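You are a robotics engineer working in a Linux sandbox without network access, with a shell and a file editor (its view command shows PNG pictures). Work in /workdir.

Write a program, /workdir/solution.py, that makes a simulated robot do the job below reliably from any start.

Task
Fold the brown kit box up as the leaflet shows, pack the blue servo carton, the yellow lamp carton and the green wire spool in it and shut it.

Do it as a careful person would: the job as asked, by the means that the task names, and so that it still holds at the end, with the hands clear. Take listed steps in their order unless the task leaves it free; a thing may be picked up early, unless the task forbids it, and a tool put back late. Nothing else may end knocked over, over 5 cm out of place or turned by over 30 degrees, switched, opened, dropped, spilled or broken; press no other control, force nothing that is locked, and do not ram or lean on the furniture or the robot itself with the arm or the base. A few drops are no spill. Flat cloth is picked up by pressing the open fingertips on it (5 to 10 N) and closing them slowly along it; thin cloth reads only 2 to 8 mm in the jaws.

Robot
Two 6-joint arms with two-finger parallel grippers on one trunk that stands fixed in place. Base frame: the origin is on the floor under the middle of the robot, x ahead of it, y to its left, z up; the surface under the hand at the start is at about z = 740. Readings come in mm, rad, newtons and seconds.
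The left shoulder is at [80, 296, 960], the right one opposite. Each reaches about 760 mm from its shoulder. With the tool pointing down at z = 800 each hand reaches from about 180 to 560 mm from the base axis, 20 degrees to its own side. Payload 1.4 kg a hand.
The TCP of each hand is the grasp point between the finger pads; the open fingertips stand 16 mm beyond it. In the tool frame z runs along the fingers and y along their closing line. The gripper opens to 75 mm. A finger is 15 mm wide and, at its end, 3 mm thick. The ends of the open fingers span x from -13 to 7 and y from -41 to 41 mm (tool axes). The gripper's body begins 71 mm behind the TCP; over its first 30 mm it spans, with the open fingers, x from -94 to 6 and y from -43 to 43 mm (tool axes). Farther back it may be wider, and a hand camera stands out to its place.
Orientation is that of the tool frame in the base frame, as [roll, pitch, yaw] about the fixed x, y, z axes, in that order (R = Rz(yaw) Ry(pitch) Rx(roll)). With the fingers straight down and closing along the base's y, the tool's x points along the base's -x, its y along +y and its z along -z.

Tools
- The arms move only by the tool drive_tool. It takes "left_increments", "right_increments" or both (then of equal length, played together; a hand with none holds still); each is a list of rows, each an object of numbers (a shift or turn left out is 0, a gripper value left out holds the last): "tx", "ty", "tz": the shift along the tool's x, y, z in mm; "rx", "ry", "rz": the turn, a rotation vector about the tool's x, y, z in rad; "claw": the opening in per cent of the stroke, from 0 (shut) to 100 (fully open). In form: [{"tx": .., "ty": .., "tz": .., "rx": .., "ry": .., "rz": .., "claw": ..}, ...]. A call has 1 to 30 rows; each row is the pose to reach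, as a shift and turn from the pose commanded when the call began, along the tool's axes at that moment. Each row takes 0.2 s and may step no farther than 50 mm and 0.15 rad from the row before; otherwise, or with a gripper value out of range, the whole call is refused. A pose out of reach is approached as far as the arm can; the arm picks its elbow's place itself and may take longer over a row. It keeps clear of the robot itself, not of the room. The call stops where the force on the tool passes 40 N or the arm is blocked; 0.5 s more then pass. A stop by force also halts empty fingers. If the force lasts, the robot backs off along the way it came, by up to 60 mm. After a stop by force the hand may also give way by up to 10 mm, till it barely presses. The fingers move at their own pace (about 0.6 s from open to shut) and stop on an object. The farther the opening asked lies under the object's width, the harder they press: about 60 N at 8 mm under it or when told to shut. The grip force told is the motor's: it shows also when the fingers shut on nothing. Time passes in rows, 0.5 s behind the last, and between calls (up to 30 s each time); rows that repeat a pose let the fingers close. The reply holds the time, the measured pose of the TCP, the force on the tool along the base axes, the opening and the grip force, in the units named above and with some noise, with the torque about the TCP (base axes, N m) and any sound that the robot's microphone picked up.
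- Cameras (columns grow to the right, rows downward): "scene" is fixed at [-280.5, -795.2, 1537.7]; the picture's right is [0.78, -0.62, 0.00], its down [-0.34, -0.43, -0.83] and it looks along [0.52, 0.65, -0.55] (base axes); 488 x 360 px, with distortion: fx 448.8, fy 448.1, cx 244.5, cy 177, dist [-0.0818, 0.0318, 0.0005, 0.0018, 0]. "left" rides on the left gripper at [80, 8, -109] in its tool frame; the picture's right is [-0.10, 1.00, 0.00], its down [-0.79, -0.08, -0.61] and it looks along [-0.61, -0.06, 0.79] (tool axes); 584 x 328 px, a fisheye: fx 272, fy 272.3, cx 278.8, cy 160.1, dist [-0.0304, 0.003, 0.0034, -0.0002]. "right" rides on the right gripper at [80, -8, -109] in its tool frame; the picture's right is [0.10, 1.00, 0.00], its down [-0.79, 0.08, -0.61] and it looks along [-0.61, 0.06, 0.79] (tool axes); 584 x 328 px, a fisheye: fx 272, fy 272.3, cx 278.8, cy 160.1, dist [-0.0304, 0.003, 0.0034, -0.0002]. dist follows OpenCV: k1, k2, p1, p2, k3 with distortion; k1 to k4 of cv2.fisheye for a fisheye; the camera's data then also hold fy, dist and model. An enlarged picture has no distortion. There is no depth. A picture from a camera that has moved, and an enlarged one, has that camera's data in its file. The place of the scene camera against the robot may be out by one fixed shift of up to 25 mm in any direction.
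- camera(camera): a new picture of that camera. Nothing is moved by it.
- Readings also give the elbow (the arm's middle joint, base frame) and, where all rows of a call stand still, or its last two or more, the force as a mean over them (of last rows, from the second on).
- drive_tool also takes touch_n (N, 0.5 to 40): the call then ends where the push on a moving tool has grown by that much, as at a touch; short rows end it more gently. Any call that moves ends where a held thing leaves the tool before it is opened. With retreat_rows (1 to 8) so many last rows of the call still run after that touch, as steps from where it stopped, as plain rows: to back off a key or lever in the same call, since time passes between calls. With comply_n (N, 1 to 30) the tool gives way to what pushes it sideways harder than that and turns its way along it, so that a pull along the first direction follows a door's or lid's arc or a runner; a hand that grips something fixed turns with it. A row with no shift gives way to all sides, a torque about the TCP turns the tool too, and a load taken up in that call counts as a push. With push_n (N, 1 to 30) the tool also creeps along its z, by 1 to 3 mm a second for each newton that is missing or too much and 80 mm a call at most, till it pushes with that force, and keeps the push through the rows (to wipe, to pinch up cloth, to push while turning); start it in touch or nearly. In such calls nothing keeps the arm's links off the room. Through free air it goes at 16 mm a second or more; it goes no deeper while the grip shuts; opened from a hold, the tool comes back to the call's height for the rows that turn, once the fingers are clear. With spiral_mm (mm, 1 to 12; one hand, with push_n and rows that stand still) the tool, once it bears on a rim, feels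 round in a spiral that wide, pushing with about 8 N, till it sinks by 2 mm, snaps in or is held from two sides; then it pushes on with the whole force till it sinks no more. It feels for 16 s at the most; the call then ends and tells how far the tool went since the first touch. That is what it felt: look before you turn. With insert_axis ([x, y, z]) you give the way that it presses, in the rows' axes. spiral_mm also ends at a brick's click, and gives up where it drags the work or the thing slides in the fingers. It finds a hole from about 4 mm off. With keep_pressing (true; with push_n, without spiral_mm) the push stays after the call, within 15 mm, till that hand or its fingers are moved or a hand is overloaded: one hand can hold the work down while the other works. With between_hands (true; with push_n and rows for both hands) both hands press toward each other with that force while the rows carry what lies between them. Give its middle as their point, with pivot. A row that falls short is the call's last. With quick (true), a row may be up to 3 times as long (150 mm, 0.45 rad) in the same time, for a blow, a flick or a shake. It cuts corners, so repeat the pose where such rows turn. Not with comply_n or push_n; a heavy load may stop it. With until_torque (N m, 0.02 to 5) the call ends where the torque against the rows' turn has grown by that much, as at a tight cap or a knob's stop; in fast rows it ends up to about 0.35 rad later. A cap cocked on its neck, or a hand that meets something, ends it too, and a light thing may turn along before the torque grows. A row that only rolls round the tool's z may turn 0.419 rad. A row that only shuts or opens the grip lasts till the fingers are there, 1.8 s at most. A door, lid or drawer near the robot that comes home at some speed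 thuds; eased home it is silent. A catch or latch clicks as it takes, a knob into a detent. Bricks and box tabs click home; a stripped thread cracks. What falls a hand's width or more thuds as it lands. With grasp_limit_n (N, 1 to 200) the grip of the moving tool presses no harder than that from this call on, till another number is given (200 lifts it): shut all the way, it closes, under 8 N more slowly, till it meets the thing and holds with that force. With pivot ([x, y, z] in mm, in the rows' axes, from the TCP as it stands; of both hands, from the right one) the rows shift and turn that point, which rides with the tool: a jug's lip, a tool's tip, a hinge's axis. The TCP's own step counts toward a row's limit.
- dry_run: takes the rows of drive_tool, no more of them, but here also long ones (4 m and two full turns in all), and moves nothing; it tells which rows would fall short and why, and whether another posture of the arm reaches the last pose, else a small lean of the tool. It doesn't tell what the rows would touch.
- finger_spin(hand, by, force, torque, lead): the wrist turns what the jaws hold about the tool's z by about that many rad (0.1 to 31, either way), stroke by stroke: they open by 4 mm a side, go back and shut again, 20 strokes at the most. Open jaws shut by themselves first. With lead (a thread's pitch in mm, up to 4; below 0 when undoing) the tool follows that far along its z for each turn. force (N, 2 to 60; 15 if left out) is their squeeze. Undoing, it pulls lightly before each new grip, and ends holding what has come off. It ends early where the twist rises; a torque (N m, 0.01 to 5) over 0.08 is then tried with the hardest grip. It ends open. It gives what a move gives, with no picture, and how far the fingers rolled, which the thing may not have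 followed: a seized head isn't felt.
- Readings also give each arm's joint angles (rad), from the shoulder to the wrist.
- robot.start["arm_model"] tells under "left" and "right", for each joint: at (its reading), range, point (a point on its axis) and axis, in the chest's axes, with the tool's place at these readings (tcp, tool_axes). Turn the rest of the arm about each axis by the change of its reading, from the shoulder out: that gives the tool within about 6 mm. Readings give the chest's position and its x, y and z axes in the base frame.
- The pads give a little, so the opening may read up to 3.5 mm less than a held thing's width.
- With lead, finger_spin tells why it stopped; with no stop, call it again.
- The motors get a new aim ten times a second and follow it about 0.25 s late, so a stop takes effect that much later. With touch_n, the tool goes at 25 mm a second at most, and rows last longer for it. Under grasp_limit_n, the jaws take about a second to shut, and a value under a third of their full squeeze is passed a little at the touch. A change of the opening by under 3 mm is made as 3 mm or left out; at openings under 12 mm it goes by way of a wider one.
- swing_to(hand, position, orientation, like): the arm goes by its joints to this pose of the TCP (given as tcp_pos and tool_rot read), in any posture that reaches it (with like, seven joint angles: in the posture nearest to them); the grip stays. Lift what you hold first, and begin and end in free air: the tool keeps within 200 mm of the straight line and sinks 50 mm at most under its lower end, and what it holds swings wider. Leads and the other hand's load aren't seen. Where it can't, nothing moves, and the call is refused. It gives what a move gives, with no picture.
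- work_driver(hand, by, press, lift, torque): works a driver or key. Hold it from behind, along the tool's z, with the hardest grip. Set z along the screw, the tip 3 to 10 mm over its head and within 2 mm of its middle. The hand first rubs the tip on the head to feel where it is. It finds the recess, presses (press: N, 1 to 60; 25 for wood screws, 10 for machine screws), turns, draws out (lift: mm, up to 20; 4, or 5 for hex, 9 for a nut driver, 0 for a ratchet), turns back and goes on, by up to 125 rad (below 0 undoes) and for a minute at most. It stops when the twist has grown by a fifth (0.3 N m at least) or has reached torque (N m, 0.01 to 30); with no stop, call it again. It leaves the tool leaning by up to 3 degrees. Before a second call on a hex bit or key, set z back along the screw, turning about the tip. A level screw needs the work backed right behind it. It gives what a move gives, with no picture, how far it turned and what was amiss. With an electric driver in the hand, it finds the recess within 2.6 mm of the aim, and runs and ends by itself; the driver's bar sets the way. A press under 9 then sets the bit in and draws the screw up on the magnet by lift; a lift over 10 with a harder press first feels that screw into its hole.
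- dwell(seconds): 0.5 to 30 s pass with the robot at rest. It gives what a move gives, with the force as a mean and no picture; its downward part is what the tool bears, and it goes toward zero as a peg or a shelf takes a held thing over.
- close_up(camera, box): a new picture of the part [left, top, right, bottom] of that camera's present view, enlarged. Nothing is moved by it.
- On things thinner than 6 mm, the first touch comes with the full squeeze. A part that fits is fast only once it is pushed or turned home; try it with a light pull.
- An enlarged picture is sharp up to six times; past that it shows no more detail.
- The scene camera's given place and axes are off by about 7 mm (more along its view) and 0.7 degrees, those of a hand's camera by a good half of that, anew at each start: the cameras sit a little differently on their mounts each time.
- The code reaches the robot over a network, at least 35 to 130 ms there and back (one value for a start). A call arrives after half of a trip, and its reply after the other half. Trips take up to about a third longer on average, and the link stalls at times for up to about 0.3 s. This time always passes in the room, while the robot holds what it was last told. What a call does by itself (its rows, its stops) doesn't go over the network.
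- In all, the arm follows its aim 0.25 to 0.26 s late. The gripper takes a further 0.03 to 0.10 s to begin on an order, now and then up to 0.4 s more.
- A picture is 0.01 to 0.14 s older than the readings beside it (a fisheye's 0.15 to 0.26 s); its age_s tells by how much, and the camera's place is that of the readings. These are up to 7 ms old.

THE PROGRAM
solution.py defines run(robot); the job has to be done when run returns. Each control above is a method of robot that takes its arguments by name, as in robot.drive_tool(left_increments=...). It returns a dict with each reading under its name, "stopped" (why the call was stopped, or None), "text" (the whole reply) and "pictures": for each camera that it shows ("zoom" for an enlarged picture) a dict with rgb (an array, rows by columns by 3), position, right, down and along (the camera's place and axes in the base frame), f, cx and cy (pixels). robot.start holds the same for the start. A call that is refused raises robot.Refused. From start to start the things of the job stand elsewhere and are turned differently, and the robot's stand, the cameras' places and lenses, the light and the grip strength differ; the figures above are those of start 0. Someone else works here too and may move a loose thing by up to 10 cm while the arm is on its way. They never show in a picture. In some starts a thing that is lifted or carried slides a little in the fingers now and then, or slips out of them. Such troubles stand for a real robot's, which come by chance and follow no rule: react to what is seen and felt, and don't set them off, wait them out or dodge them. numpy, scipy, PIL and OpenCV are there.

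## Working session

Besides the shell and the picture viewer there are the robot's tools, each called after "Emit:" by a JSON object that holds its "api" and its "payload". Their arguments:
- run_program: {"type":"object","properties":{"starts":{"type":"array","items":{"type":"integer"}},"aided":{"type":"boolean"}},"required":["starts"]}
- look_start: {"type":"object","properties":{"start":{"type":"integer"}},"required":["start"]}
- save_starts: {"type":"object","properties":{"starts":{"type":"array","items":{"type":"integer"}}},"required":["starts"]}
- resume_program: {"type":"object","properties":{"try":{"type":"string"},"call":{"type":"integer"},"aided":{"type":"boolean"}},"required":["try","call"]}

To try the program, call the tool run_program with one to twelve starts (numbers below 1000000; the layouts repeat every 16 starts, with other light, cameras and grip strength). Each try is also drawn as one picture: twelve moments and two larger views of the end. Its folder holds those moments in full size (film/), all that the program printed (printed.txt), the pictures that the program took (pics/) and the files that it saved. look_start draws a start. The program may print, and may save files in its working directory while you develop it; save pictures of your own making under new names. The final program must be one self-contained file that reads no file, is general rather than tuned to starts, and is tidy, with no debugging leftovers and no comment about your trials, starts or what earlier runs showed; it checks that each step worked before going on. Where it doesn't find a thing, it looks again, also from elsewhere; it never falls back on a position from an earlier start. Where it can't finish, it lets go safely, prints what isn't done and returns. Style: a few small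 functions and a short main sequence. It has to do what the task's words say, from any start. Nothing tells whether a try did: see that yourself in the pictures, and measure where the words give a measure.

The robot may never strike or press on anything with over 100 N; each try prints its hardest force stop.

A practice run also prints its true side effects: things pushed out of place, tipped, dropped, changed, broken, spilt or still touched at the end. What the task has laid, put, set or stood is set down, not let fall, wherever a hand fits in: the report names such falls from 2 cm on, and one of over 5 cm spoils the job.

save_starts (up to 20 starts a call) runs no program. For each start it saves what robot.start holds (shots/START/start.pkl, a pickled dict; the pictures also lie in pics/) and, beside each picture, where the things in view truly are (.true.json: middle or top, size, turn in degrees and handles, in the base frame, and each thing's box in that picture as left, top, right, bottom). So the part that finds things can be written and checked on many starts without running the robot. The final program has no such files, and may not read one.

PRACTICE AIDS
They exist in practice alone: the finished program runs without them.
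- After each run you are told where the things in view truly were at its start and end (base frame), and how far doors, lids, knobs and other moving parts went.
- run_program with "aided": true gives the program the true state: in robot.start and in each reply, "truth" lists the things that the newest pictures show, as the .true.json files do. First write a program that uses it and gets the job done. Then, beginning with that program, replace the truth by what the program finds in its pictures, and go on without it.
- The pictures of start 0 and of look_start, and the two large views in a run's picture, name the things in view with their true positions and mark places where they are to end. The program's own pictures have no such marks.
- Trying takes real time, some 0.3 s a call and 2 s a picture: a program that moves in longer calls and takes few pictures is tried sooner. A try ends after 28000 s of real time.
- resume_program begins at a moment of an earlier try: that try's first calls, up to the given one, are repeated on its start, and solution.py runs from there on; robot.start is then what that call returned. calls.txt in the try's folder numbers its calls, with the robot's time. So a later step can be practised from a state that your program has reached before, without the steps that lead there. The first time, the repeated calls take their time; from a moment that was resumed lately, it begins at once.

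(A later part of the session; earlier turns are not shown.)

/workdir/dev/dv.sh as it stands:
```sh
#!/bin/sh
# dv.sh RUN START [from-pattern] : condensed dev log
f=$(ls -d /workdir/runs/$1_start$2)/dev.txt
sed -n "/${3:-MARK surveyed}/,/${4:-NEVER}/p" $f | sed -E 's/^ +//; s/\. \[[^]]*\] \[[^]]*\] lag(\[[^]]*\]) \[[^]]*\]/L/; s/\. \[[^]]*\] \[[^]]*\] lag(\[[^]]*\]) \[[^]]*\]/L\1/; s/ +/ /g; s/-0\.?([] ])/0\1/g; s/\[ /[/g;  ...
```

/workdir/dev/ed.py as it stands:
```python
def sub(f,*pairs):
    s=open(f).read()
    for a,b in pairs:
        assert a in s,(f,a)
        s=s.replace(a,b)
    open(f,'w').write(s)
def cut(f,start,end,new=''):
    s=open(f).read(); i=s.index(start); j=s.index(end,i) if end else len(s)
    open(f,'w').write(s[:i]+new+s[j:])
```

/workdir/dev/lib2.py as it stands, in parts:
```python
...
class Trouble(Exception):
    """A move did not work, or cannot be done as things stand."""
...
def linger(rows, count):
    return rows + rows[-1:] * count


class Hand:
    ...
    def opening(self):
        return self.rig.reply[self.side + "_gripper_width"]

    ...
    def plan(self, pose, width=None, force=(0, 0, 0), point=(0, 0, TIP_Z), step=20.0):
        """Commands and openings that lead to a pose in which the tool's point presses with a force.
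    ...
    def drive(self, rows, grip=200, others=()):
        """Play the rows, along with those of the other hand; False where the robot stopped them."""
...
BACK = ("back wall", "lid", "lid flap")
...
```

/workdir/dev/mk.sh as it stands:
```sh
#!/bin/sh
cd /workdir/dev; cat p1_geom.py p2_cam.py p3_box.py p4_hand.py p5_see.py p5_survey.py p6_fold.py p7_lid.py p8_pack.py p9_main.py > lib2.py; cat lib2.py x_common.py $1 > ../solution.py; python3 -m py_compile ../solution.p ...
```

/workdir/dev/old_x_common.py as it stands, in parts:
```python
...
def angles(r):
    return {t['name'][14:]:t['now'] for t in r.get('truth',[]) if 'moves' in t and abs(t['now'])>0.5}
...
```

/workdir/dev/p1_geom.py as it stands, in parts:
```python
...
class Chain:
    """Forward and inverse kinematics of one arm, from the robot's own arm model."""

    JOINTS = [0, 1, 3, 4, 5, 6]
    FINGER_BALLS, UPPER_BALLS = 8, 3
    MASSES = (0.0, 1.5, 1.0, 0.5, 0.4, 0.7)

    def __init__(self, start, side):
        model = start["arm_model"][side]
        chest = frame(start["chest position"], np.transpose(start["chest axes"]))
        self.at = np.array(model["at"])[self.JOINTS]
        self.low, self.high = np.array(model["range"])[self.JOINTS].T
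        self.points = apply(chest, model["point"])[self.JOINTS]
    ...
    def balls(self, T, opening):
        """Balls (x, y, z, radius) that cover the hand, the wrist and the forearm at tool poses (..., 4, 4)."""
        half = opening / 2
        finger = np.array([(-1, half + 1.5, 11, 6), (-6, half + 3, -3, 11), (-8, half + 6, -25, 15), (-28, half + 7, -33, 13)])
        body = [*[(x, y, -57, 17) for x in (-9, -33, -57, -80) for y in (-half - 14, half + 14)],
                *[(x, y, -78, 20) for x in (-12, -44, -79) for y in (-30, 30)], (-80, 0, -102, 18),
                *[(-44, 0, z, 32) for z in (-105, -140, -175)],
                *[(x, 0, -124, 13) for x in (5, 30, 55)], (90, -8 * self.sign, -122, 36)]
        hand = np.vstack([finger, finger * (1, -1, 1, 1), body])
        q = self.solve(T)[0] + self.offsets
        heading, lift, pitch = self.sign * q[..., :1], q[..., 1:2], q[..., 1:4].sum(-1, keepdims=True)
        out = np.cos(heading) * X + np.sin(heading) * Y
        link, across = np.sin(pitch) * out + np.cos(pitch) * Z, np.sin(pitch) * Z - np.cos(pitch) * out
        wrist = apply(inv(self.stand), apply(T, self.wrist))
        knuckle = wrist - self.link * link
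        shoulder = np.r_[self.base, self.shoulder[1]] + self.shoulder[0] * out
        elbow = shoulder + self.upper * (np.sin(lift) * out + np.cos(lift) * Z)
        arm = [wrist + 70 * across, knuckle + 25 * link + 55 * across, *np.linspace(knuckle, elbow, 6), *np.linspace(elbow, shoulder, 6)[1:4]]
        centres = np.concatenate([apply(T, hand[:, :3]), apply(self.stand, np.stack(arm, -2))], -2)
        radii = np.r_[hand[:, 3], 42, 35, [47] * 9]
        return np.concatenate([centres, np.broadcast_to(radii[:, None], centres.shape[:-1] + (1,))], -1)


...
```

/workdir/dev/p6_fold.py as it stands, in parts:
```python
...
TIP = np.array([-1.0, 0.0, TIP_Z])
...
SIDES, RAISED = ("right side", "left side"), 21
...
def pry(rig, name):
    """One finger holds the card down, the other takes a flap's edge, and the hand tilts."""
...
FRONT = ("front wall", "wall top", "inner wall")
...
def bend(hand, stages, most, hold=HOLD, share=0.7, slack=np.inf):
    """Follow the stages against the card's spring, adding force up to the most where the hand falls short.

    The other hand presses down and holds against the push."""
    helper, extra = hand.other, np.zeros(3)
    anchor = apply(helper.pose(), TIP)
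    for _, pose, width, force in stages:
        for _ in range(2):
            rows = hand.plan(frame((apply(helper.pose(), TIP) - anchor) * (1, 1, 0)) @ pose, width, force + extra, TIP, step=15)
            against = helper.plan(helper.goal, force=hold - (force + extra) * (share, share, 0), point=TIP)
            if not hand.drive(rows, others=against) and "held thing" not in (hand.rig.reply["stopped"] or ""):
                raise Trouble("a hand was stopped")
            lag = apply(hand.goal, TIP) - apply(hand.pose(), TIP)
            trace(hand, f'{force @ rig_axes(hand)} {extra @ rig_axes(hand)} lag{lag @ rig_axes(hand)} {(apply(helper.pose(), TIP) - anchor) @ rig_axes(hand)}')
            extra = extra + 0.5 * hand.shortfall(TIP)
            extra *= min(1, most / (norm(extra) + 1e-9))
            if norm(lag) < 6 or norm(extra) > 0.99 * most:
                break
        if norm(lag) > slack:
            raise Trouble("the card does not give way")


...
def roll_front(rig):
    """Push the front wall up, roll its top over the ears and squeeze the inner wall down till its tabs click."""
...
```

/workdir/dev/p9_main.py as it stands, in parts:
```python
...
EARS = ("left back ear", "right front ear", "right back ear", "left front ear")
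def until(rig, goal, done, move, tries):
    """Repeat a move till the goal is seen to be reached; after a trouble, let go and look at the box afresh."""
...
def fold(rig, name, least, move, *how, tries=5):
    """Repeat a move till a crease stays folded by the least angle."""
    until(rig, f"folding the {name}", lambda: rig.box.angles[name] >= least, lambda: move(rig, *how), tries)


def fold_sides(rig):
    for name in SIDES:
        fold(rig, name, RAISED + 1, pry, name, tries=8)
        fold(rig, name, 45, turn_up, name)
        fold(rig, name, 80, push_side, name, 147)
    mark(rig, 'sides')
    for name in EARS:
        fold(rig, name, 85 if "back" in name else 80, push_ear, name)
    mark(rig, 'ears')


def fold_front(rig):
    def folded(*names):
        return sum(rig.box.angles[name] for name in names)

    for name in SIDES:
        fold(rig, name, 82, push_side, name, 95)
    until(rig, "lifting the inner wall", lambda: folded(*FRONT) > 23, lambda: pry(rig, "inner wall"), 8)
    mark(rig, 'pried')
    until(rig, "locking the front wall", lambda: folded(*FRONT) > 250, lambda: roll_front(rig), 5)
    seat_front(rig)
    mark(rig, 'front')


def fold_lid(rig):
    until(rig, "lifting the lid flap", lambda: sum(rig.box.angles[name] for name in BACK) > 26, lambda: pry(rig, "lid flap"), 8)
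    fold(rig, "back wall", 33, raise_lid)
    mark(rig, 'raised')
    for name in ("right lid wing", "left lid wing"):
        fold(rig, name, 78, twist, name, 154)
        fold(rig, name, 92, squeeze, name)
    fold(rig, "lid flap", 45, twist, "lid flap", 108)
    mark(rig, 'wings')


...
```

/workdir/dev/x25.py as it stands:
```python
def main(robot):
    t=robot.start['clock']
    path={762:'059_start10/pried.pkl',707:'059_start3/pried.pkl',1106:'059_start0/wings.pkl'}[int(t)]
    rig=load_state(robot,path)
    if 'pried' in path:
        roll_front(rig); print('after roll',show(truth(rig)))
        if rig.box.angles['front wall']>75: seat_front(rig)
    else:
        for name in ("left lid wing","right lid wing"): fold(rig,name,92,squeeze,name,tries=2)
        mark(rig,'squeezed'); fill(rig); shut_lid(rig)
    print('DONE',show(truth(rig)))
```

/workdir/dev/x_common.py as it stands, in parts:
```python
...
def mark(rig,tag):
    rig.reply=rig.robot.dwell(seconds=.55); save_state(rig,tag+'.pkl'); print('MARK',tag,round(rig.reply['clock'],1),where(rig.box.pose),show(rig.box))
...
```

```bash
cd /workdir/dev; python3 - <<'E'
from ed import *
sub('p6_fold.py',('''        if norm(lag) > slack:
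            raise Trouble("the card does not give way")
''','''        if hand.opening() > width + 4.5:
            hand.drive(linger(hand.plan(hand.goal, width, force + extra, TIP), 3))
        if norm(lag) > slack or hand.opening() > width + 4.5:
            raise Trouble("the card does not give way")
'''))
sub('p1_geom.py',('(-8, half + 6, -25, 15), (-28, half + 7, -33, 13)])','(-8, half + 6, -25, 15), (-20, half + 4, -13, 9), (-28, half + 7, -33, 13)])'),('FINGER_BALLS, UPPER_BALLS = 8, 3','FINGER_BALLS, UPPER_BALLS = 10, 3'))
sub('p9_main.py',('''    mark(rig, 'sides')
    for name in EARS:
        fold(rig, name, 85 if "back" in name else 80, push_ear, name)
    mark(rig, 'ears')


def fold_front(rig):
    def folded(*names):
        return sum(rig.box.angles[name] for name in names)

    for name in SIDES:
        fold(rig, name, 82, push_side, name, 95)
    until(rig, "lifting the inner wall", lambda: folded(*FRONT) > 23, lambda: pry(rig, "inner wall"), 8)
    mark(rig, 'pried')
    until(rig, "locking the front wall", lambda: folded(*FRONT) > 250, lambda: roll_front(rig), 5)
''','''    mark(rig, 'sides')


def fold_ears(rig):
    """The inner wall's edge is lifted off the table first, since the ears would stand in the way of that."""
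    until(rig, "lifting the inner wall", lambda: folded(rig, FRONT) > 20, lambda: pry(rig, "inner wall"), 8)
    for name in EARS:
        fold(rig, name, 85, push_ear, name)
    for name in SIDES:
        fold(rig, name, 82, push_side, name, 95)
    mark(rig, 'ears')


def fold_front(rig):
    def attempt():
        fold_ears(rig)
        roll_front(rig)

    until(rig, "locking the front wall", lambda: folded(rig, FRONT) > 250, attempt, 5)
'''),
('''def fold_sides(rig):''','''def folded(rig, names):
    return sum(rig.box.angles[name] for name in names)


def fold_sides(rig):'''),
('sum(rig.box.angles[name] for name in BACK) > 26','folded(rig, BACK) > 26'))
E
./mk.sh x25.py
```

```text
(no output)
```

Emit:
{"api": "resume_program", "payload": {"try": "059_start3", "call": 360, "aided": true}}

```text
start 3: the program ran to its end; ended at 831 s after 67 calls; force stops 0; side effects: kit box inner is still touched; picture: runs/061_start3/film.png
truly, at the start (base frame, mm): brown kit box middle [404.0, -113.0, 741.0], turned 167.0 degrees; blue servo carton middle [562.0, 172.0, 751.0], turned -151.0 degrees; brown kit box inside top [404.0, -115.0, 743.0], turned 167.0 degrees; yellow lamp carton middle [562.0, 286.0, 750.0], turned 54.0 degrees; green wire spool middle [420.0, 173.0, 751.0], turned -69.0 degrees; brown kit box right side middle [292.0, -87.0, 741.0], turned to 0.0 degrees (shut 90.0, open 0.0); brown kit box right front ear middle [317.0, 18.0, 741.0], turned to -0.0 degrees (shut 90.0, open 0.0); brown kit box front wall middle [429.0, -10.0, 741.0], turned to -0.0 degrees (shut 90.0, open 0.0); brown kit box right back ear middle [268.0, -189.0, 741.0], turned to 0.0 degrees (shut 90.0, open 0.0); brown kit box wall top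 middle [435.0, 16.0, 741.0], turned to -0.0 degrees (shut 90.0, open 0.0); brown kit box back wall middle [380.0, -216.0, 741.0], turned to -0.0 degrees (shut 90.0, open 0.0); brown kit box inner wall middle [441.0, 43.0, 741.0], turned to 0.0 degrees (shut 90.0, open 0.0); brown kit box left side middle [517.0, -140.0, 741.0], turned to 0.0 degrees (shut 90.0, open 0.0); brown kit box left front ear middle [542.0, -35.0, 741.0], turned to -0.0 degrees (shut 90.0, open 0.0); brown kit box right lid wing middle [254.0, -293.0, 741.0], turned to 0.0 degrees (shut 90.0, open 0.0); brown kit box left back ear middle [493.0, -242.0, 741.0], turned to 0.0 degrees (shut 90.0, open 0.0)
truly, at the end (base frame, mm): brown kit box middle [399.0, -132.0, 741.0], turned 163.0 degrees; blue servo carton middle [562.0, 172.0, 751.0], turned -151.0 degrees; brown kit box inside top [398.0, -134.0, 743.0], turned 163.0 degrees; yellow lamp carton middle [562.0, 286.0, 750.0], turned 54.0 degrees; green wire spool middle [420.0, 173.0, 751.0], turned -69.0 degrees; brown kit box inner wall middle [428.0, -34.0, 809.0], turned to 6.4 degrees (shut 90.0, open 0.0); brown kit box wall top middle [431.0, -27.0, 783.0], turned to 49.1 degrees (shut 90.0, open 0.0); brown kit box right front ear middle [359.0, -39.0, 768.0], turned to 90.6 degrees (shut 90.0, open 0.0); brown kit box front wall middle [427.0, -40.0, 761.0], turned to 52.3 degrees (shut 90.0, open 0.0); brown kit box left front ear middle [484.0, -76.0, 769.0], turned to 90.0 degrees (shut 90.0, open 0.0); brown kit box right side middle [309.0, -105.0, 766.0], turned to 84.1 degrees (shut 90.0, open 0.0); brown kit box left side middle [489.0, -159.0, 766.0], turned to 83.6 degrees (shut 90.0, open 0.0); brown kit box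 right back ear middle [313.0, -186.0, 768.0], turned to 94.3 degrees (shut 90.0, open 0.0); brown kit box left back ear middle [440.0, -228.0, 768.0], turned to 86.3 degrees (shut 90.0, open 0.0); brown kit box back wall middle [368.0, -234.0, 742.0], turned to 0.1 degrees (shut 90.0, open 0.0); brown kit box lid flap middle [312.0, -422.0, 742.0], turned to 0.0 degrees (shut 90.0, open 0.0)
truly, parts that move: brown kit box right side turns from 90 (shut) to 0 (open) degrees: 0 at the start, 0 to 143.8 on the way, 84.1 at the end; brown kit box right front ear turns from 90 (shut) to 0 (open) degrees: -0 at the start, -21 to 161.4 on the way, 90.6 at the end; brown kit box front wall turns from 90 (shut) to 0 (open) degrees: -0 at the start, -0.2 to 91.7 on the way, 52.3 at the end; brown kit box right back ear turns from 90 (shut) to 0 (open) degrees: 0 at the start, -21 to 162.6 on the way, 94.3 at the end; brown kit box wall top turns from 90 (shut) to 0 (open) degrees: -0 at the start, -0 to 87.2 on the way, 49.1 at the end; brown kit box back wall turns from 90 (shut) to 0 (open) degrees: -0 at the start, -0.8 to 0.4 on the way, 0.1 at the end; brown kit box inner wall turns from 90 (shut) to 0 (open) degrees: 0 at the start, -0.1 to 18.2 on the way, 6.4 at the end; brown kit box left side turns from 90 (shut) to 0 (open) degrees: 0 at the start, 0 to 142.5 on the way, 83.6 at the end
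```

Emit:
{"api": "resume_program", "payload": {"try": "059_start0", "call": 559, "aided": true}}

```text
start 0: the program ran to its end; ended at 1784 s after 295 calls; force stops 1, the hardest at 40 N; side effects: none; picture: runs/062_start0/film.png
truly, at the start (base frame, mm): brown kit box middle [432.0, -23.0, 741.0], turned 163.0 degrees; blue servo carton middle [386.0, 298.0, 751.0], turned 152.0 degrees; brown kit box inside top [432.0, -25.0, 743.0], turned 163.0 degrees; yellow lamp carton middle [528.0, 266.0, 750.0], turned -165.0 degrees; green wire spool middle [699.0, 191.0, 751.0], turned -28.0 degrees; brown kit box right back ear middle [290.0, -89.0, 741.0], turned to 0.0 degrees (shut 90.0, open 0.0); brown kit box right side middle [322.0, 11.0, 741.0], turned to 0.0 degrees (shut 90.0, open 0.0); brown kit box right front ear middle [354.0, 114.0, 741.0], turned to -0.0 degrees (shut 90.0, open 0.0); brown kit box right lid wing middle [269.0, -192.0, 741.0], turned to 0.0 degrees (shut 90.0, open 0.0); brown kit box back wall middle [400.0, -124.0, 741.0], turned to -0.0 degrees (shut 90.0, open 0.0); brown kit box inner wall middle [480.0, 129.0, 741.0], turned to 0.0 degrees (shut 90.0, open 0.0); brown kit box wall top middle [472.0, 104.0, 741.0], turned to -0.0 degrees (shut 90.0, open 0.0); brown kit box lid middle [370.0, -220.0, 741.0], turned to 0.0 degrees (shut 90.0, open 0.0); brown kit box front wall middle [464.0, 77.0, 741.0], turned to -0.0 degrees (shut 90.0, open 0.0); brown kit box left back ear middle [511.0, -158.0, 741.0], turned to 0.0 degrees (shut 90.0, open 0.0); brown kit box left side middle [542.0, -58.0, 741.0], turned to 0.0 degrees (shut 90.0, open 0.0)
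truly, at the end (base frame, mm): brown kit box middle [417.0, -38.0, 741.0], turned 123.0 degrees; blue servo carton middle [369.0, 337.0, 751.0], turned 157.0 degrees; brown kit box inside top [415.0, -39.0, 743.0], turned 123.0 degrees; yellow lamp carton middle [486.0, 388.0, 750.0], turned 155.0 degrees; green wire spool middle [618.0, 388.0, 751.0], turned -48.0 degrees; brown kit box lid flap middle [251.0, -144.0, 915.0], turned to 60.8 degrees (shut 90.0, open 0.0); brown kit box lid middle [280.0, -126.0, 835.0], turned to 16.6 degrees (shut 90.0, open 0.0); brown kit box left lid wing middle [339.0, -193.0, 848.0], turned to 87.1 degrees (shut 90.0, open 0.0); brown kit box right lid wing middle [244.0, -44.0, 848.0], turned to 86.5 degrees (shut 90.0, open 0.0); brown kit box left back ear middle [385.0, -135.0, 765.0], turned to 88.8 degrees (shut 90.0, open 0.0); brown kit box back wall middle [332.0, -92.0, 757.0], turned to 38.9 degrees (shut 90.0, open 0.0); brown kit box right back ear middle [316.0, -27.0, 765.0], turned to 87.8 degrees (shut 90.0, open 0.0); brown kit box left side middle [466.0, -115.0, 766.0], turned to 91.4 degrees (shut 90.0, open 0.0); brown kit box wall top middle [483.0, 4.0, 790.0], turned to 80.7 degrees (shut 90.0, open 0.0); brown kit box right side middle [368.0, 38.0, 766.0], turned to 91.5 degrees (shut 90.0, open 0.0); brown kit box inner wall middle [480.0, 2.0, 767.0], turned to 98.4 degrees (shut 90.0, open 0.0)
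truly, parts that move: brown kit box right back ear turns from 90 (shut) to 0 (open) degrees: 0 at the start, -22.4 to 166.8 on the way, 87.8 at the end; brown kit box right side turns from 90 (shut) to 0 (open) degrees: 0 at the start, 0 to 144.3 on the way, 91.5 at the end; brown kit box right front ear turns from 90 (shut) to 0 (open) degrees: -0 at the start, -22.4 to 160.7 on the way, 89.6 at the end; brown kit box right lid wing turns from 90 (shut) to 0 (open) degrees: 0 at the start, -0.2 to 153.9 on the way, 86.5 at the end; brown kit box back wall turns from 90 (shut) to 0 (open) degrees: -0 at the start, -1.1 to 89.3 on the way, 38.9 at the end; brown kit box inner wall turns from 90 (shut) to 0 (open) degrees: 0 at the start, -0.8 to 111.2 on the way, 98.4 at the end; brown kit box wall top turns from 90 (shut) to 0 (open) degrees: -0 at the start, -0.1 to 97.2 on the way, 80.7 at the end; brown kit box lid turns from 90 (shut) to 0 (open) degrees: 0 at the start, -0.3 to 43.5 on the way, 16.6 at the end
```

```bash
cd /workdir/dev; ls ../runs | tail -2; ./dv.sh 061 3 "ROLL" | grep -v "SAYS.*held" | sed 's/stopped in row . (left hand)://' | cut -c1-400 | tr '\n' '|'; echo;  ./dv.sh 062 0 "SQUEEZE" | grep -v "SAYS.*held" | sed 's/stopped in row . (left hand)://; s/wt81//g; s/iw98//g; s/rfe90//g; s/  */ /g' | cut -c1-400 | tr '\n' '|'
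```

```text
061_start3
062_start0
|ROLL|plan (395,-137,163) 0.13 left|see0 r t715 124/12 (394,-137,163) T (398,-132,163)  ;hold right [-46.7 32.2 3.4] [-0.1, -0.15, -0.98]|see1 l t723 86/38 (392,-140,163) T (398,-132,163) | amiss l ;work left [[0.85, 0.35, -0.39], [-0.53, 0.57, -0.63], [18.39, -206.94, 27.44]]|L |L |L |L fw4 wt43 iw10|L w20 fw15 wt45 iw11|L w58 fw37 wt46 iw11|L w66 fw56 wt52 iw13 rfe83|L w67 fw57 wt52 iw13 rfe83|L w54 fw65 wt56 iw15 rfe84|L w45 fw72 wt59 iw15 rfe86|L w36 fw86 wt51 iw12 rfe91|L w29 fw92 wt51 iw11 rfe100 lfe102|L w24 fw92 wt60 iw13 rfe102 lfe104|L w24 fw92 wt61 iw13 rfe103 lfe104|L w24 fw92 wt62 iw13 rfe103 lfe104|L w27 fw92 wt63 iw15 rfe104 lfe104|L w26 fw92 wt65 iw16 rfe104 lfe104|L w26 fw92 wt67 iw18 rfe104 lfe105|L w22 fw91 wt71 iw18 rs86 rfe104 lfe105|L w19 fw91 wt74 iw17 rs87 rfe104 ls87 lfe105 ;. squeezed fw91 wt77 iw12 rs87 rfe104 ls87 lfe105 ;. eased 13 fw91 wt78 iw12 rs87 rfe104 ls87 lfe105 ;. eased 10 fw91 wt79 iw12 rs88 rfe104 ls88 lfe105 ;. eased 8 fw91 wt80 iw12 rs88 rfe104 ls88 lfe106 ;. eased 6 fw91 wt82 iw11 rs89 rfe104 ls89 lfe106|see2 l t768 121/34 (393,-138,162) fw47 rs83 ls87 T (399,-132,163) fw52 wt48 iw6 | amiss wt iw|see3 l t776 137/26 (393,-139,162) fw56 wt-17 iw73 T (399,-132,163) fw52 wt48 iw6 | amiss fw|see4 r t785 143/21 (393,-136,163) fw58 wt-16 iw67 T (399,-132,163) fw52 wt48 iw6 | amiss b|see5 l t791 104/21 (390,-141,162) wt26 iw122 T (399,-132,163) wt48 iw6 rfe91 |see6 l t800 210/96 (391,-141,163) wt20 T (399,-132,163) fw52 wt48 iw6 rfe91 | amiss wt l lfe|see7 r t810 109/22 (394,-137,163) wt-6 rbe93 T (399,-132,163) fw52 wt48 iw6 rfe91 | amiss wt rfe|see8 r t814 97/39 (394,-136,163) wt-21 rfe93 T (399,-132,163) fw52 wt48 iw6 |see9 l t828 101/57 (392,-138,163) wt10 T (399,-132,163) fw52 wt49 iw6 | amiss rfe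 lfe|after roll fw52 wt49 iw6 rs84 rfe91 rbe94 ls84 lfe90 lbe86|DONE fw52 wt49 iw6 rs84 rfe91 rbe94 ls84 lfe90 lbe86|MARK end 831.2 (392,-138,163) fw48 wt10 iw122 rs85 rfe93 rbe94 ls84 lfe92 lbe87|
|SQUEEZE left lid wing|plan (421,-35,107) -inf None way [[427.0, -37.0, 129.0]]|SLIDE [6. -2. 22.] right 0.92|see0 r t1116 104/13 (419,-35,108) lfe152 T (423,-39,107) fw90 lf115 lfe90 ;. dragged (425,-38,130) [[0.85, -0.53, 0.0], [0.02, 0.03, -1.0], [5.22, 35.66, 20.29]] w70 fw90 lf115 lfe90|see1 r t1125 104/21 (424,-35,109) rs98 ls86 T (429,-44,108) rs92 ls92 lfe90 |SLIDE [3. -2. 21.] right 0.96|see2 r t1130 80/34 (426,-36,108) bw37 T (429,-44,108) fw90 rs92 ls92 lfe90 | amiss bw lfe ;. dragged (429,-38,129) [[0.69, 0.73, 0.0], [-0.0, 0.0, -1.0], [-12.36, 23.53, 20.02]] w70 fw90 rs92 rlw86 ls92 lfe90|see3 r t1139 79/21 (427,-38,109) lfe164 T (430,-44,108) fw90 rs92 lfe90 |SLIDE [0 1. 20.] right 0.96|see4 r t1146 101/14 (426,-40,108) lfe150 T (430,-44,108) fw90 lfe90 ;. dragged (426,-39,129) [[0.71, -0.71, 0.0], [0.01, 0.01, -1.0], [0.51, 24.82, 20.15]] w70 fw90 rlw86 lfe90|see5 r t1155 120/23 (425,-38,109) lfe132 T (430,-44,108) fw90 lfe90 |SLIDE [2. 1. 21.] right 0.95|see6 r t1161 102/14 (426,-40,109) lfe161 T (430,-44,108) fw90 lfe90 ;. dragged (427,-39,129) [[0.93, 0.37, 0.0], [-0.0, 0.0, -1.0], [3.1, 36.12, 20.01]] w70 fw90 rlw86 lfe90|see7 r t1171 104/13 (429,-42,108) lfe164 T (431,-44,108) fw90 rlw86 lfe90 |SLIDE [-3. 5. 21.] right 0.96|see8 r t1175 78/26 (429,-42,108) T (431,-44,108) fw90 rlw86 lfe90 | amiss lfe ;. dragged (426,-37,129) [[0.77, -0.64, 0.0], [-0.01, -0.01, -1.0], [1.19, 12.47, 20.1]] w70 fw90 rlw86 lfe90|see9 r t1186 71/7 (427,-41,109) T (430,-43,109) fw90 rlw86 lfe90 |SLIDE [0 4. 20.] right 0.95|see10 r t1190 101/16 (427,-39,110) lfe151 T (430,-43,109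) rlw86 lfe90 ;. dragged (427,-35,130) [[0.84, -0.54, 0.0], [0.01, 0.02, -1.0], [8.25, 30.19, 20.18]] w70 fw90 rlw86 lfe90|see11 r t1200 84/3 (428,-40,110) lfe156 T (430,-43,110) fw90 rlw86 lfe90 |plan (428,-40,110) -inf None way [[429.0, -34.0, 131.0]]|SLIDE [2. 5. 20.] right 0.97|see12 r t1207 100/11 (427,-39,110) lfe159 T (430,-43,110) fw90 lfe90 ;. dragged (429,-34,131) [[0.96, 0.28, 0.0], [-0.0, 0.01, -1.0], [1.23, 30.34, 20.05]] w70 fw90 rlw86 lfe90|see13 r t1217 88/10 (430,-38,111) T (432,-42,110) fw90 lfe90 |SLIDE [0 4. 20.] right 0.97|see14 r t1220 83/29 (431,-40,111) T (432,-42,110) fw90 lfe90 | amiss b ;. dragged (431,-36,130) [[0.44, 0.9, 0.0], [-0.02, 0.01, -1.0], [-6.9, 23.28, 20.2]] w70 fw90 rlw86 lfe90|see15 r t1233 34/164 (429,-38,130) T (432,-42,110) fw90 rlw86 lfe90 llw86 | amiss fw iw bw rs rbe rlw ls lfe lbe llw|see16 r t1237 17/148 (431,-39,129) T (432,-42,110) lfe90 | amiss fw iw bw rs rbe rlw ls lfe lbe llw|see17 l t1250 19/192 (431,-36,129) rfe81 T (432,-42,110) fw90 lfe90 | amiss fw wt bw rs rbe rlw ls lfe llw|see18 l t1254 222/28 (430,-39,111) fw88 rlw87 T (432,-42,110) lfe90 | amiss iw lfe|SLIDE [-1. 5. 20.] right 0.95|see19 r t1265 104/11 (430,-38,111) iw157 lfe171 T (432,-42,110) lfe90 ;. dragged (429,-33,130) [[0.32, 0.95, 0.0], [0.01, -0.0, -1.0], [-2.95, 18.52, 20.07]] w70 lfe90|see20 r t1276 13/109 (432,-42,126) lfe97 T (432,-41,110) lfe90 | amiss iw bw rs rbe rlw ls lbe|see21 r t1283 94/91 (430,-44,115) iw108 bw35 lf57 rbe101 lfe70 lbe93 llw78 T (432,-41,110) rbe95 lfe90 lbe89 llw86 | amiss bw rlw llw|see22 l t1299 155/18 (428,-40,111) iw112 lfe85 T (432,-41,110) lfe90 |SLIDE [2. 6. 20.] right 0.96|see23 r t1313 108/17 (431,-38,111) iw160 lfe167 T (432,-41,110) lfe90 ;. dragged (432,-32,131) [[0.56, 0.83, 0.0], [0.0, -0.0, -1.0], [4.04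, 8.64, 20.01]] w70 lfe90|see24 r t1324 34/86 (437,-31,118) fw93 bw33 l11 lfe79 llw92 T (433,-41,110) fw90 bw38 l16 lfe90 lbe89 llw86 | amiss wt iw bw rlw ls lfe|see25 r t1331 205/22 (430,-37,111) fw85 iw115 ls88 lfe170 llw84 T (433,-41,110) fw90 ls92 lfe90 |SLIDE [0 3. 20.] right 0.93|see26 r t1336 103/30 (429,-35,111) iw-17 lfe166 T (433,-41,110) fw90 lfe90 ;. dragged (429,-32,131) [[0.64, 0.77, 0.0], [-0.0, 0.0, -1.0], [4.42, 17.6, 20.01]] w70 fw90 ls92 lfe90|see27 r t1349 15/93 (446,-34,128) lfe85 T (433,-41,110) fw90 lfe90 | amiss iw bw rs rlw ls lfe|see28 r t1355 104/13 (430,-36,111) lfe167 T (433,-41,110) fw90 lfe90 |SLIDE [-1. 2. 20.] right 0.95|see29 r t1364 96/45 (430,-38,110) iw-13 T (433,-41,110) fw90 lfe90 | amiss wt lfe ;. dragged (430,-37,130) [[0.58, -0.82, 0.0], [0.01, 0.01, -1.0], [-0.11, 19.55, 20.12]] w70 fw90 lfe90|see30 r t1375 143/24 (429,-38,112) wt74 lbe87 T (433,-41,110) fw90 lfe90 | amiss rs|plan (429,-38,112) -inf None way [[431.0, -31.0, 132.0]]|SLIDE [2. 7. 21.] left 0.62|see31 l t1393 48/37 (430,-39,110) T (433,-41,110) lfe90 | amiss iw ;. dragged (432,-32,131) [[-0.97, -0.25, 0.0], [-0.02, 0.06, -1.0], [30.6, 6.91, 20.36]] w70 fw90 lfe90|see32 l t1406 24/200 (426,-31,131) iw157 lfe158 T (432,-41,111) lfe90 | amiss wt iw bw l lf rs rlw ls lbe llw|see33 l t1413 50/172 (432,-25,125) iw124 rfe75 lfe107 T (432,-41,111) lfe90 | amiss wt iw bw rs rfe rbe rlw ls llw|see34 r t1426 50/23 (429,-35,112) fw84 iw96 lfe70 T (432,-41,111) fw90 lfe90 | amiss wt|SLIDE [2. 4. 20.] left 0.61|see35 l t1441 73/43 (433,-34,111) wt160 rs96 rlw92 lfe69 lbe90 T (432,-41,111) fw90 rs92 rlw86 lfe90 | amiss wt ;. dragged (435,-30,131) [[-0.87, -0.49, 0.0], [-0.13, 0.22, -0.97], [24.11, 25.55, 21.0]] w70 fw90 rs92 rbe90 rlw86 lfe90|see36 l t1456 176/52 (432,-38,111) wt87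 iw-1 rs91 rfe84 rlw87 T (433,-41,111) fw90 lfe90 | amiss iw|SLIDE [-1. 8. 21.] left 0.47|see37 l t1466 156/22 (430,-36,111) lfe118 T (433,-41,111) lfe90 ;. dragged (429,-28,132) [[0.37, -0.93, 0.0], [-0.42, -0.17, -0.89], [11.91, 33.42, 20.99]] w70 fw90 lfe90|see38 l t1479 230/59 (433,-40,111) wt80 iw-6 lfe13 T (435,-43,111) lfe90 | amiss iw lfe|SLIDE [-2. 10. 21.] left 0.64|see39 l t1489 63/9 (434,-43,111) iw94 lfe82 T (435,-43,111) lfe90 ;. dragged (431,-33,131) [[-0.92, -0.4, 0.0], [-0.03, 0.06, -1.0], [32.6, 9.8, 20.36]] w70 lfe90|see40 l t1502 31/179 (433,-29,128) rfe80 T (431,-39,113) lfe90 | amiss fw iw bw l rs rbe rlw ls llw|see41 l t1508 40/138 (433,-29,120) fw91 iw82 bw41 lfe147 T (431,-39,113) bw37 lfe90 | amiss wt bw rlw ls lfe llw|see42 r t1524 186/33 (425,-35,114) fw84 iw-4 bw34 lfe144 T (430,-39,113) fw90 lfe90 | amiss rfe|SLIDE [5. 4. 19.] left 0.58|see43 l t1539 54/38 (426,-37,114) T (429,-39,114) fw90 lfe90 | amiss iw ;. dragged (432,-33,132) [[-0.94, -0.35, 0.0], [-0.05, 0.14, -0.99], [25.98, 6.28, 20.73]] w70 fw90 lfe90|see44 l t1551 18/178 (433,-36,126) iw88 T (431,-38,114) ls91 lfe90 | amiss b wt bw l rs rbe rlw ls llw|see45 l t1557 14/153 (427,-37,130) iw88 rs89 ls87 T (431,-38,114) ls91 lfe90 | amiss b wt bw l rs rbe rlw ls lbe llw|see46 r t1573 51/193 (433,-37,129) fw83 iw-11 lbe85 T (431,-38,114) fw90 lfe90 lbe89 | amiss fw bw rs rbe rlw ls llw|see47 r t1580 163/18 (427,-35,115) fw88 iw158 rfe69 T (431,-38,114) lfe90 |SLIDE [4. 5. 17.] left 0.62|see48 l t1593 66/18 (431,-37,114) iw88 T (431,-38,114) lfe90 | amiss lfe ;. dragged (435,-32,131) [[-0.92, -0.39, 0.0], [-0.05, 0.13, -0.99], [27.61, 12.83, 20.69]] w70 lfe90|see49 l t1607 192/21 (429,-36,115) iw94 lfe97 T (432,-37,114) lfe90 | amiss rfe|plan (429,-36,115) -inf None|TRANSFER yellow lamp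 carton 0.7 left ([0.17, -0.01, -0.99], '(479,394,155)')|see50 nothing|item yellow lamp carton 1 (524,270,15) 0.5 ;. grasped ([528.0, 266.0, 750.0], -165.0, 0) w35 lfe90 ;. set ([528.0, 268.0, 750.0], -167.0, 0) w35 lfe90|see51 nothing|item yellow lamp carton 1 (482,393,335) 0.7|plan (429,-36,115) -inf None|TRANSFER blue servo carton 0.6 left ([0.08, 0.04, -1.0], '(365,342,158)')|see52 nothing|item blue servo carton 1 (382,301,333) 0.6 ;. grasped ([386.0, 298.0, 751.0], 152.0, 0) w41 lfe90 ;. set ([385.0, 297.0, 751.0], 154.0, 0) w41 lfe90|see53 nothing|item blue servo carton 1 (365,341,336) 0.8|plan (429,-36,115) -inf None|TRANSFER green wire spool -0.44 left ([0.62, -0.35, -0.7], '(608,396,151)')|see54 nothing|item green wire spool 1 (695,194,23) 0.3 ;. grasped ([699.0, 191.0, 751.0], -28.0, 0) w45 lfe90 ;. set ([700.0, 189.0, 751.0], -27.0, 0) w45 lfe90|see55 nothing|item green wire spool 1 (617,391,345) 0.4|plan (429,-36,115) -inf None|TROUBLE the work is out of reach|see56 r t1682 137/11 (430,-34,115) wt60 iw158 rfe72 lfe157 T (432,-37,114) lfe90 |SQUEEZE left lid wing|plan (430,-34,115) -inf None way [[427.0, -42.0, 133.0]]|SLIDE [-4. -8. 18.] right 0.5|see57 r t1694 101/13 (431,-33,115) wt63 iw154 rbe93 T (432,-37,114) rbe90 lfe90 ;. dragged (427,-41,134) [[-0.17, 0.99, 0.0], [-0.01, -0.0, -1.0], [-1.83, 33.95, 20.09]] w70 rbe90 lfe90|see58 r t1707 250/35 (426,-42,118) iw-9 rfe66 rbe88 ls87 lfe147 llw84 T (428,-45,118) ls91 lfe90 | amiss lfe|SLIDE [0. -1. 15.] left 0.5|see59 l t1723 50/36 (425,-41,118) lfe139 T (428,-45,118) lfe90 | amiss iw ;. dragged (426,-42,133) [[-1.0, 0.02, 0.0], [-0.0, -0.06, -1.0], [15.79, 31.36, 20.47]] w70 rs92 ls91 lfe90|see60 l t1734 125/61 (421,-42,129) iw100 rfe63 ls91 lfe152 lbe92 T (421,-45,128) lfe90 | amiss lf lfe|plan (421,-42,129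) -0.42 right|see61 r t1749 135/25 (417,-44,129) wt66 iw3 lfe132 T (421,-45,128) lfe90 ;work right [[0.51, -0.67, 0.54], [0.46, 0.74, 0.49], [1.29, -35.74, 1.37]] ;. w55 lfe90 lbe89 ;. w55 lfe90 lbe89 ;. w39 lfe90 lbe89 ;. w30 lfe90 lbe89 ;. w22 lfe90 lbe89 ;. w13 lfe90 lbe89 ;. w4 lfe90 lbe89 ;. held wt|see62 r t1776 168/44 (412,-34,124) iw7 rfe73 rbe87 lfe157 lbe88 llw87 T (417,-38,123) lfe90 |TROUBLE folding the left lid wing|MARK end 1783.5 (412,-34,124) fw90 wt66 iw7 bw39 l17 lf62 rs94 rfe69 rbe87 rlw86 ls91 lfe144 lbe88 llw87|
```

```bash
cd /workdir/dev; wc -l p*.py x_common.py
```

```text
   191 p1_geom.py
   107 p2_cam.py
    78 p3_box.py
   240 p4_hand.py
   320 p5_see.py
   187 p5_survey.py
   518 p6_fold.py
    99 p7_lid.py
   117 p8_pack.py
    85 p9_main.py
    71 x_common.py
  2013 total
```

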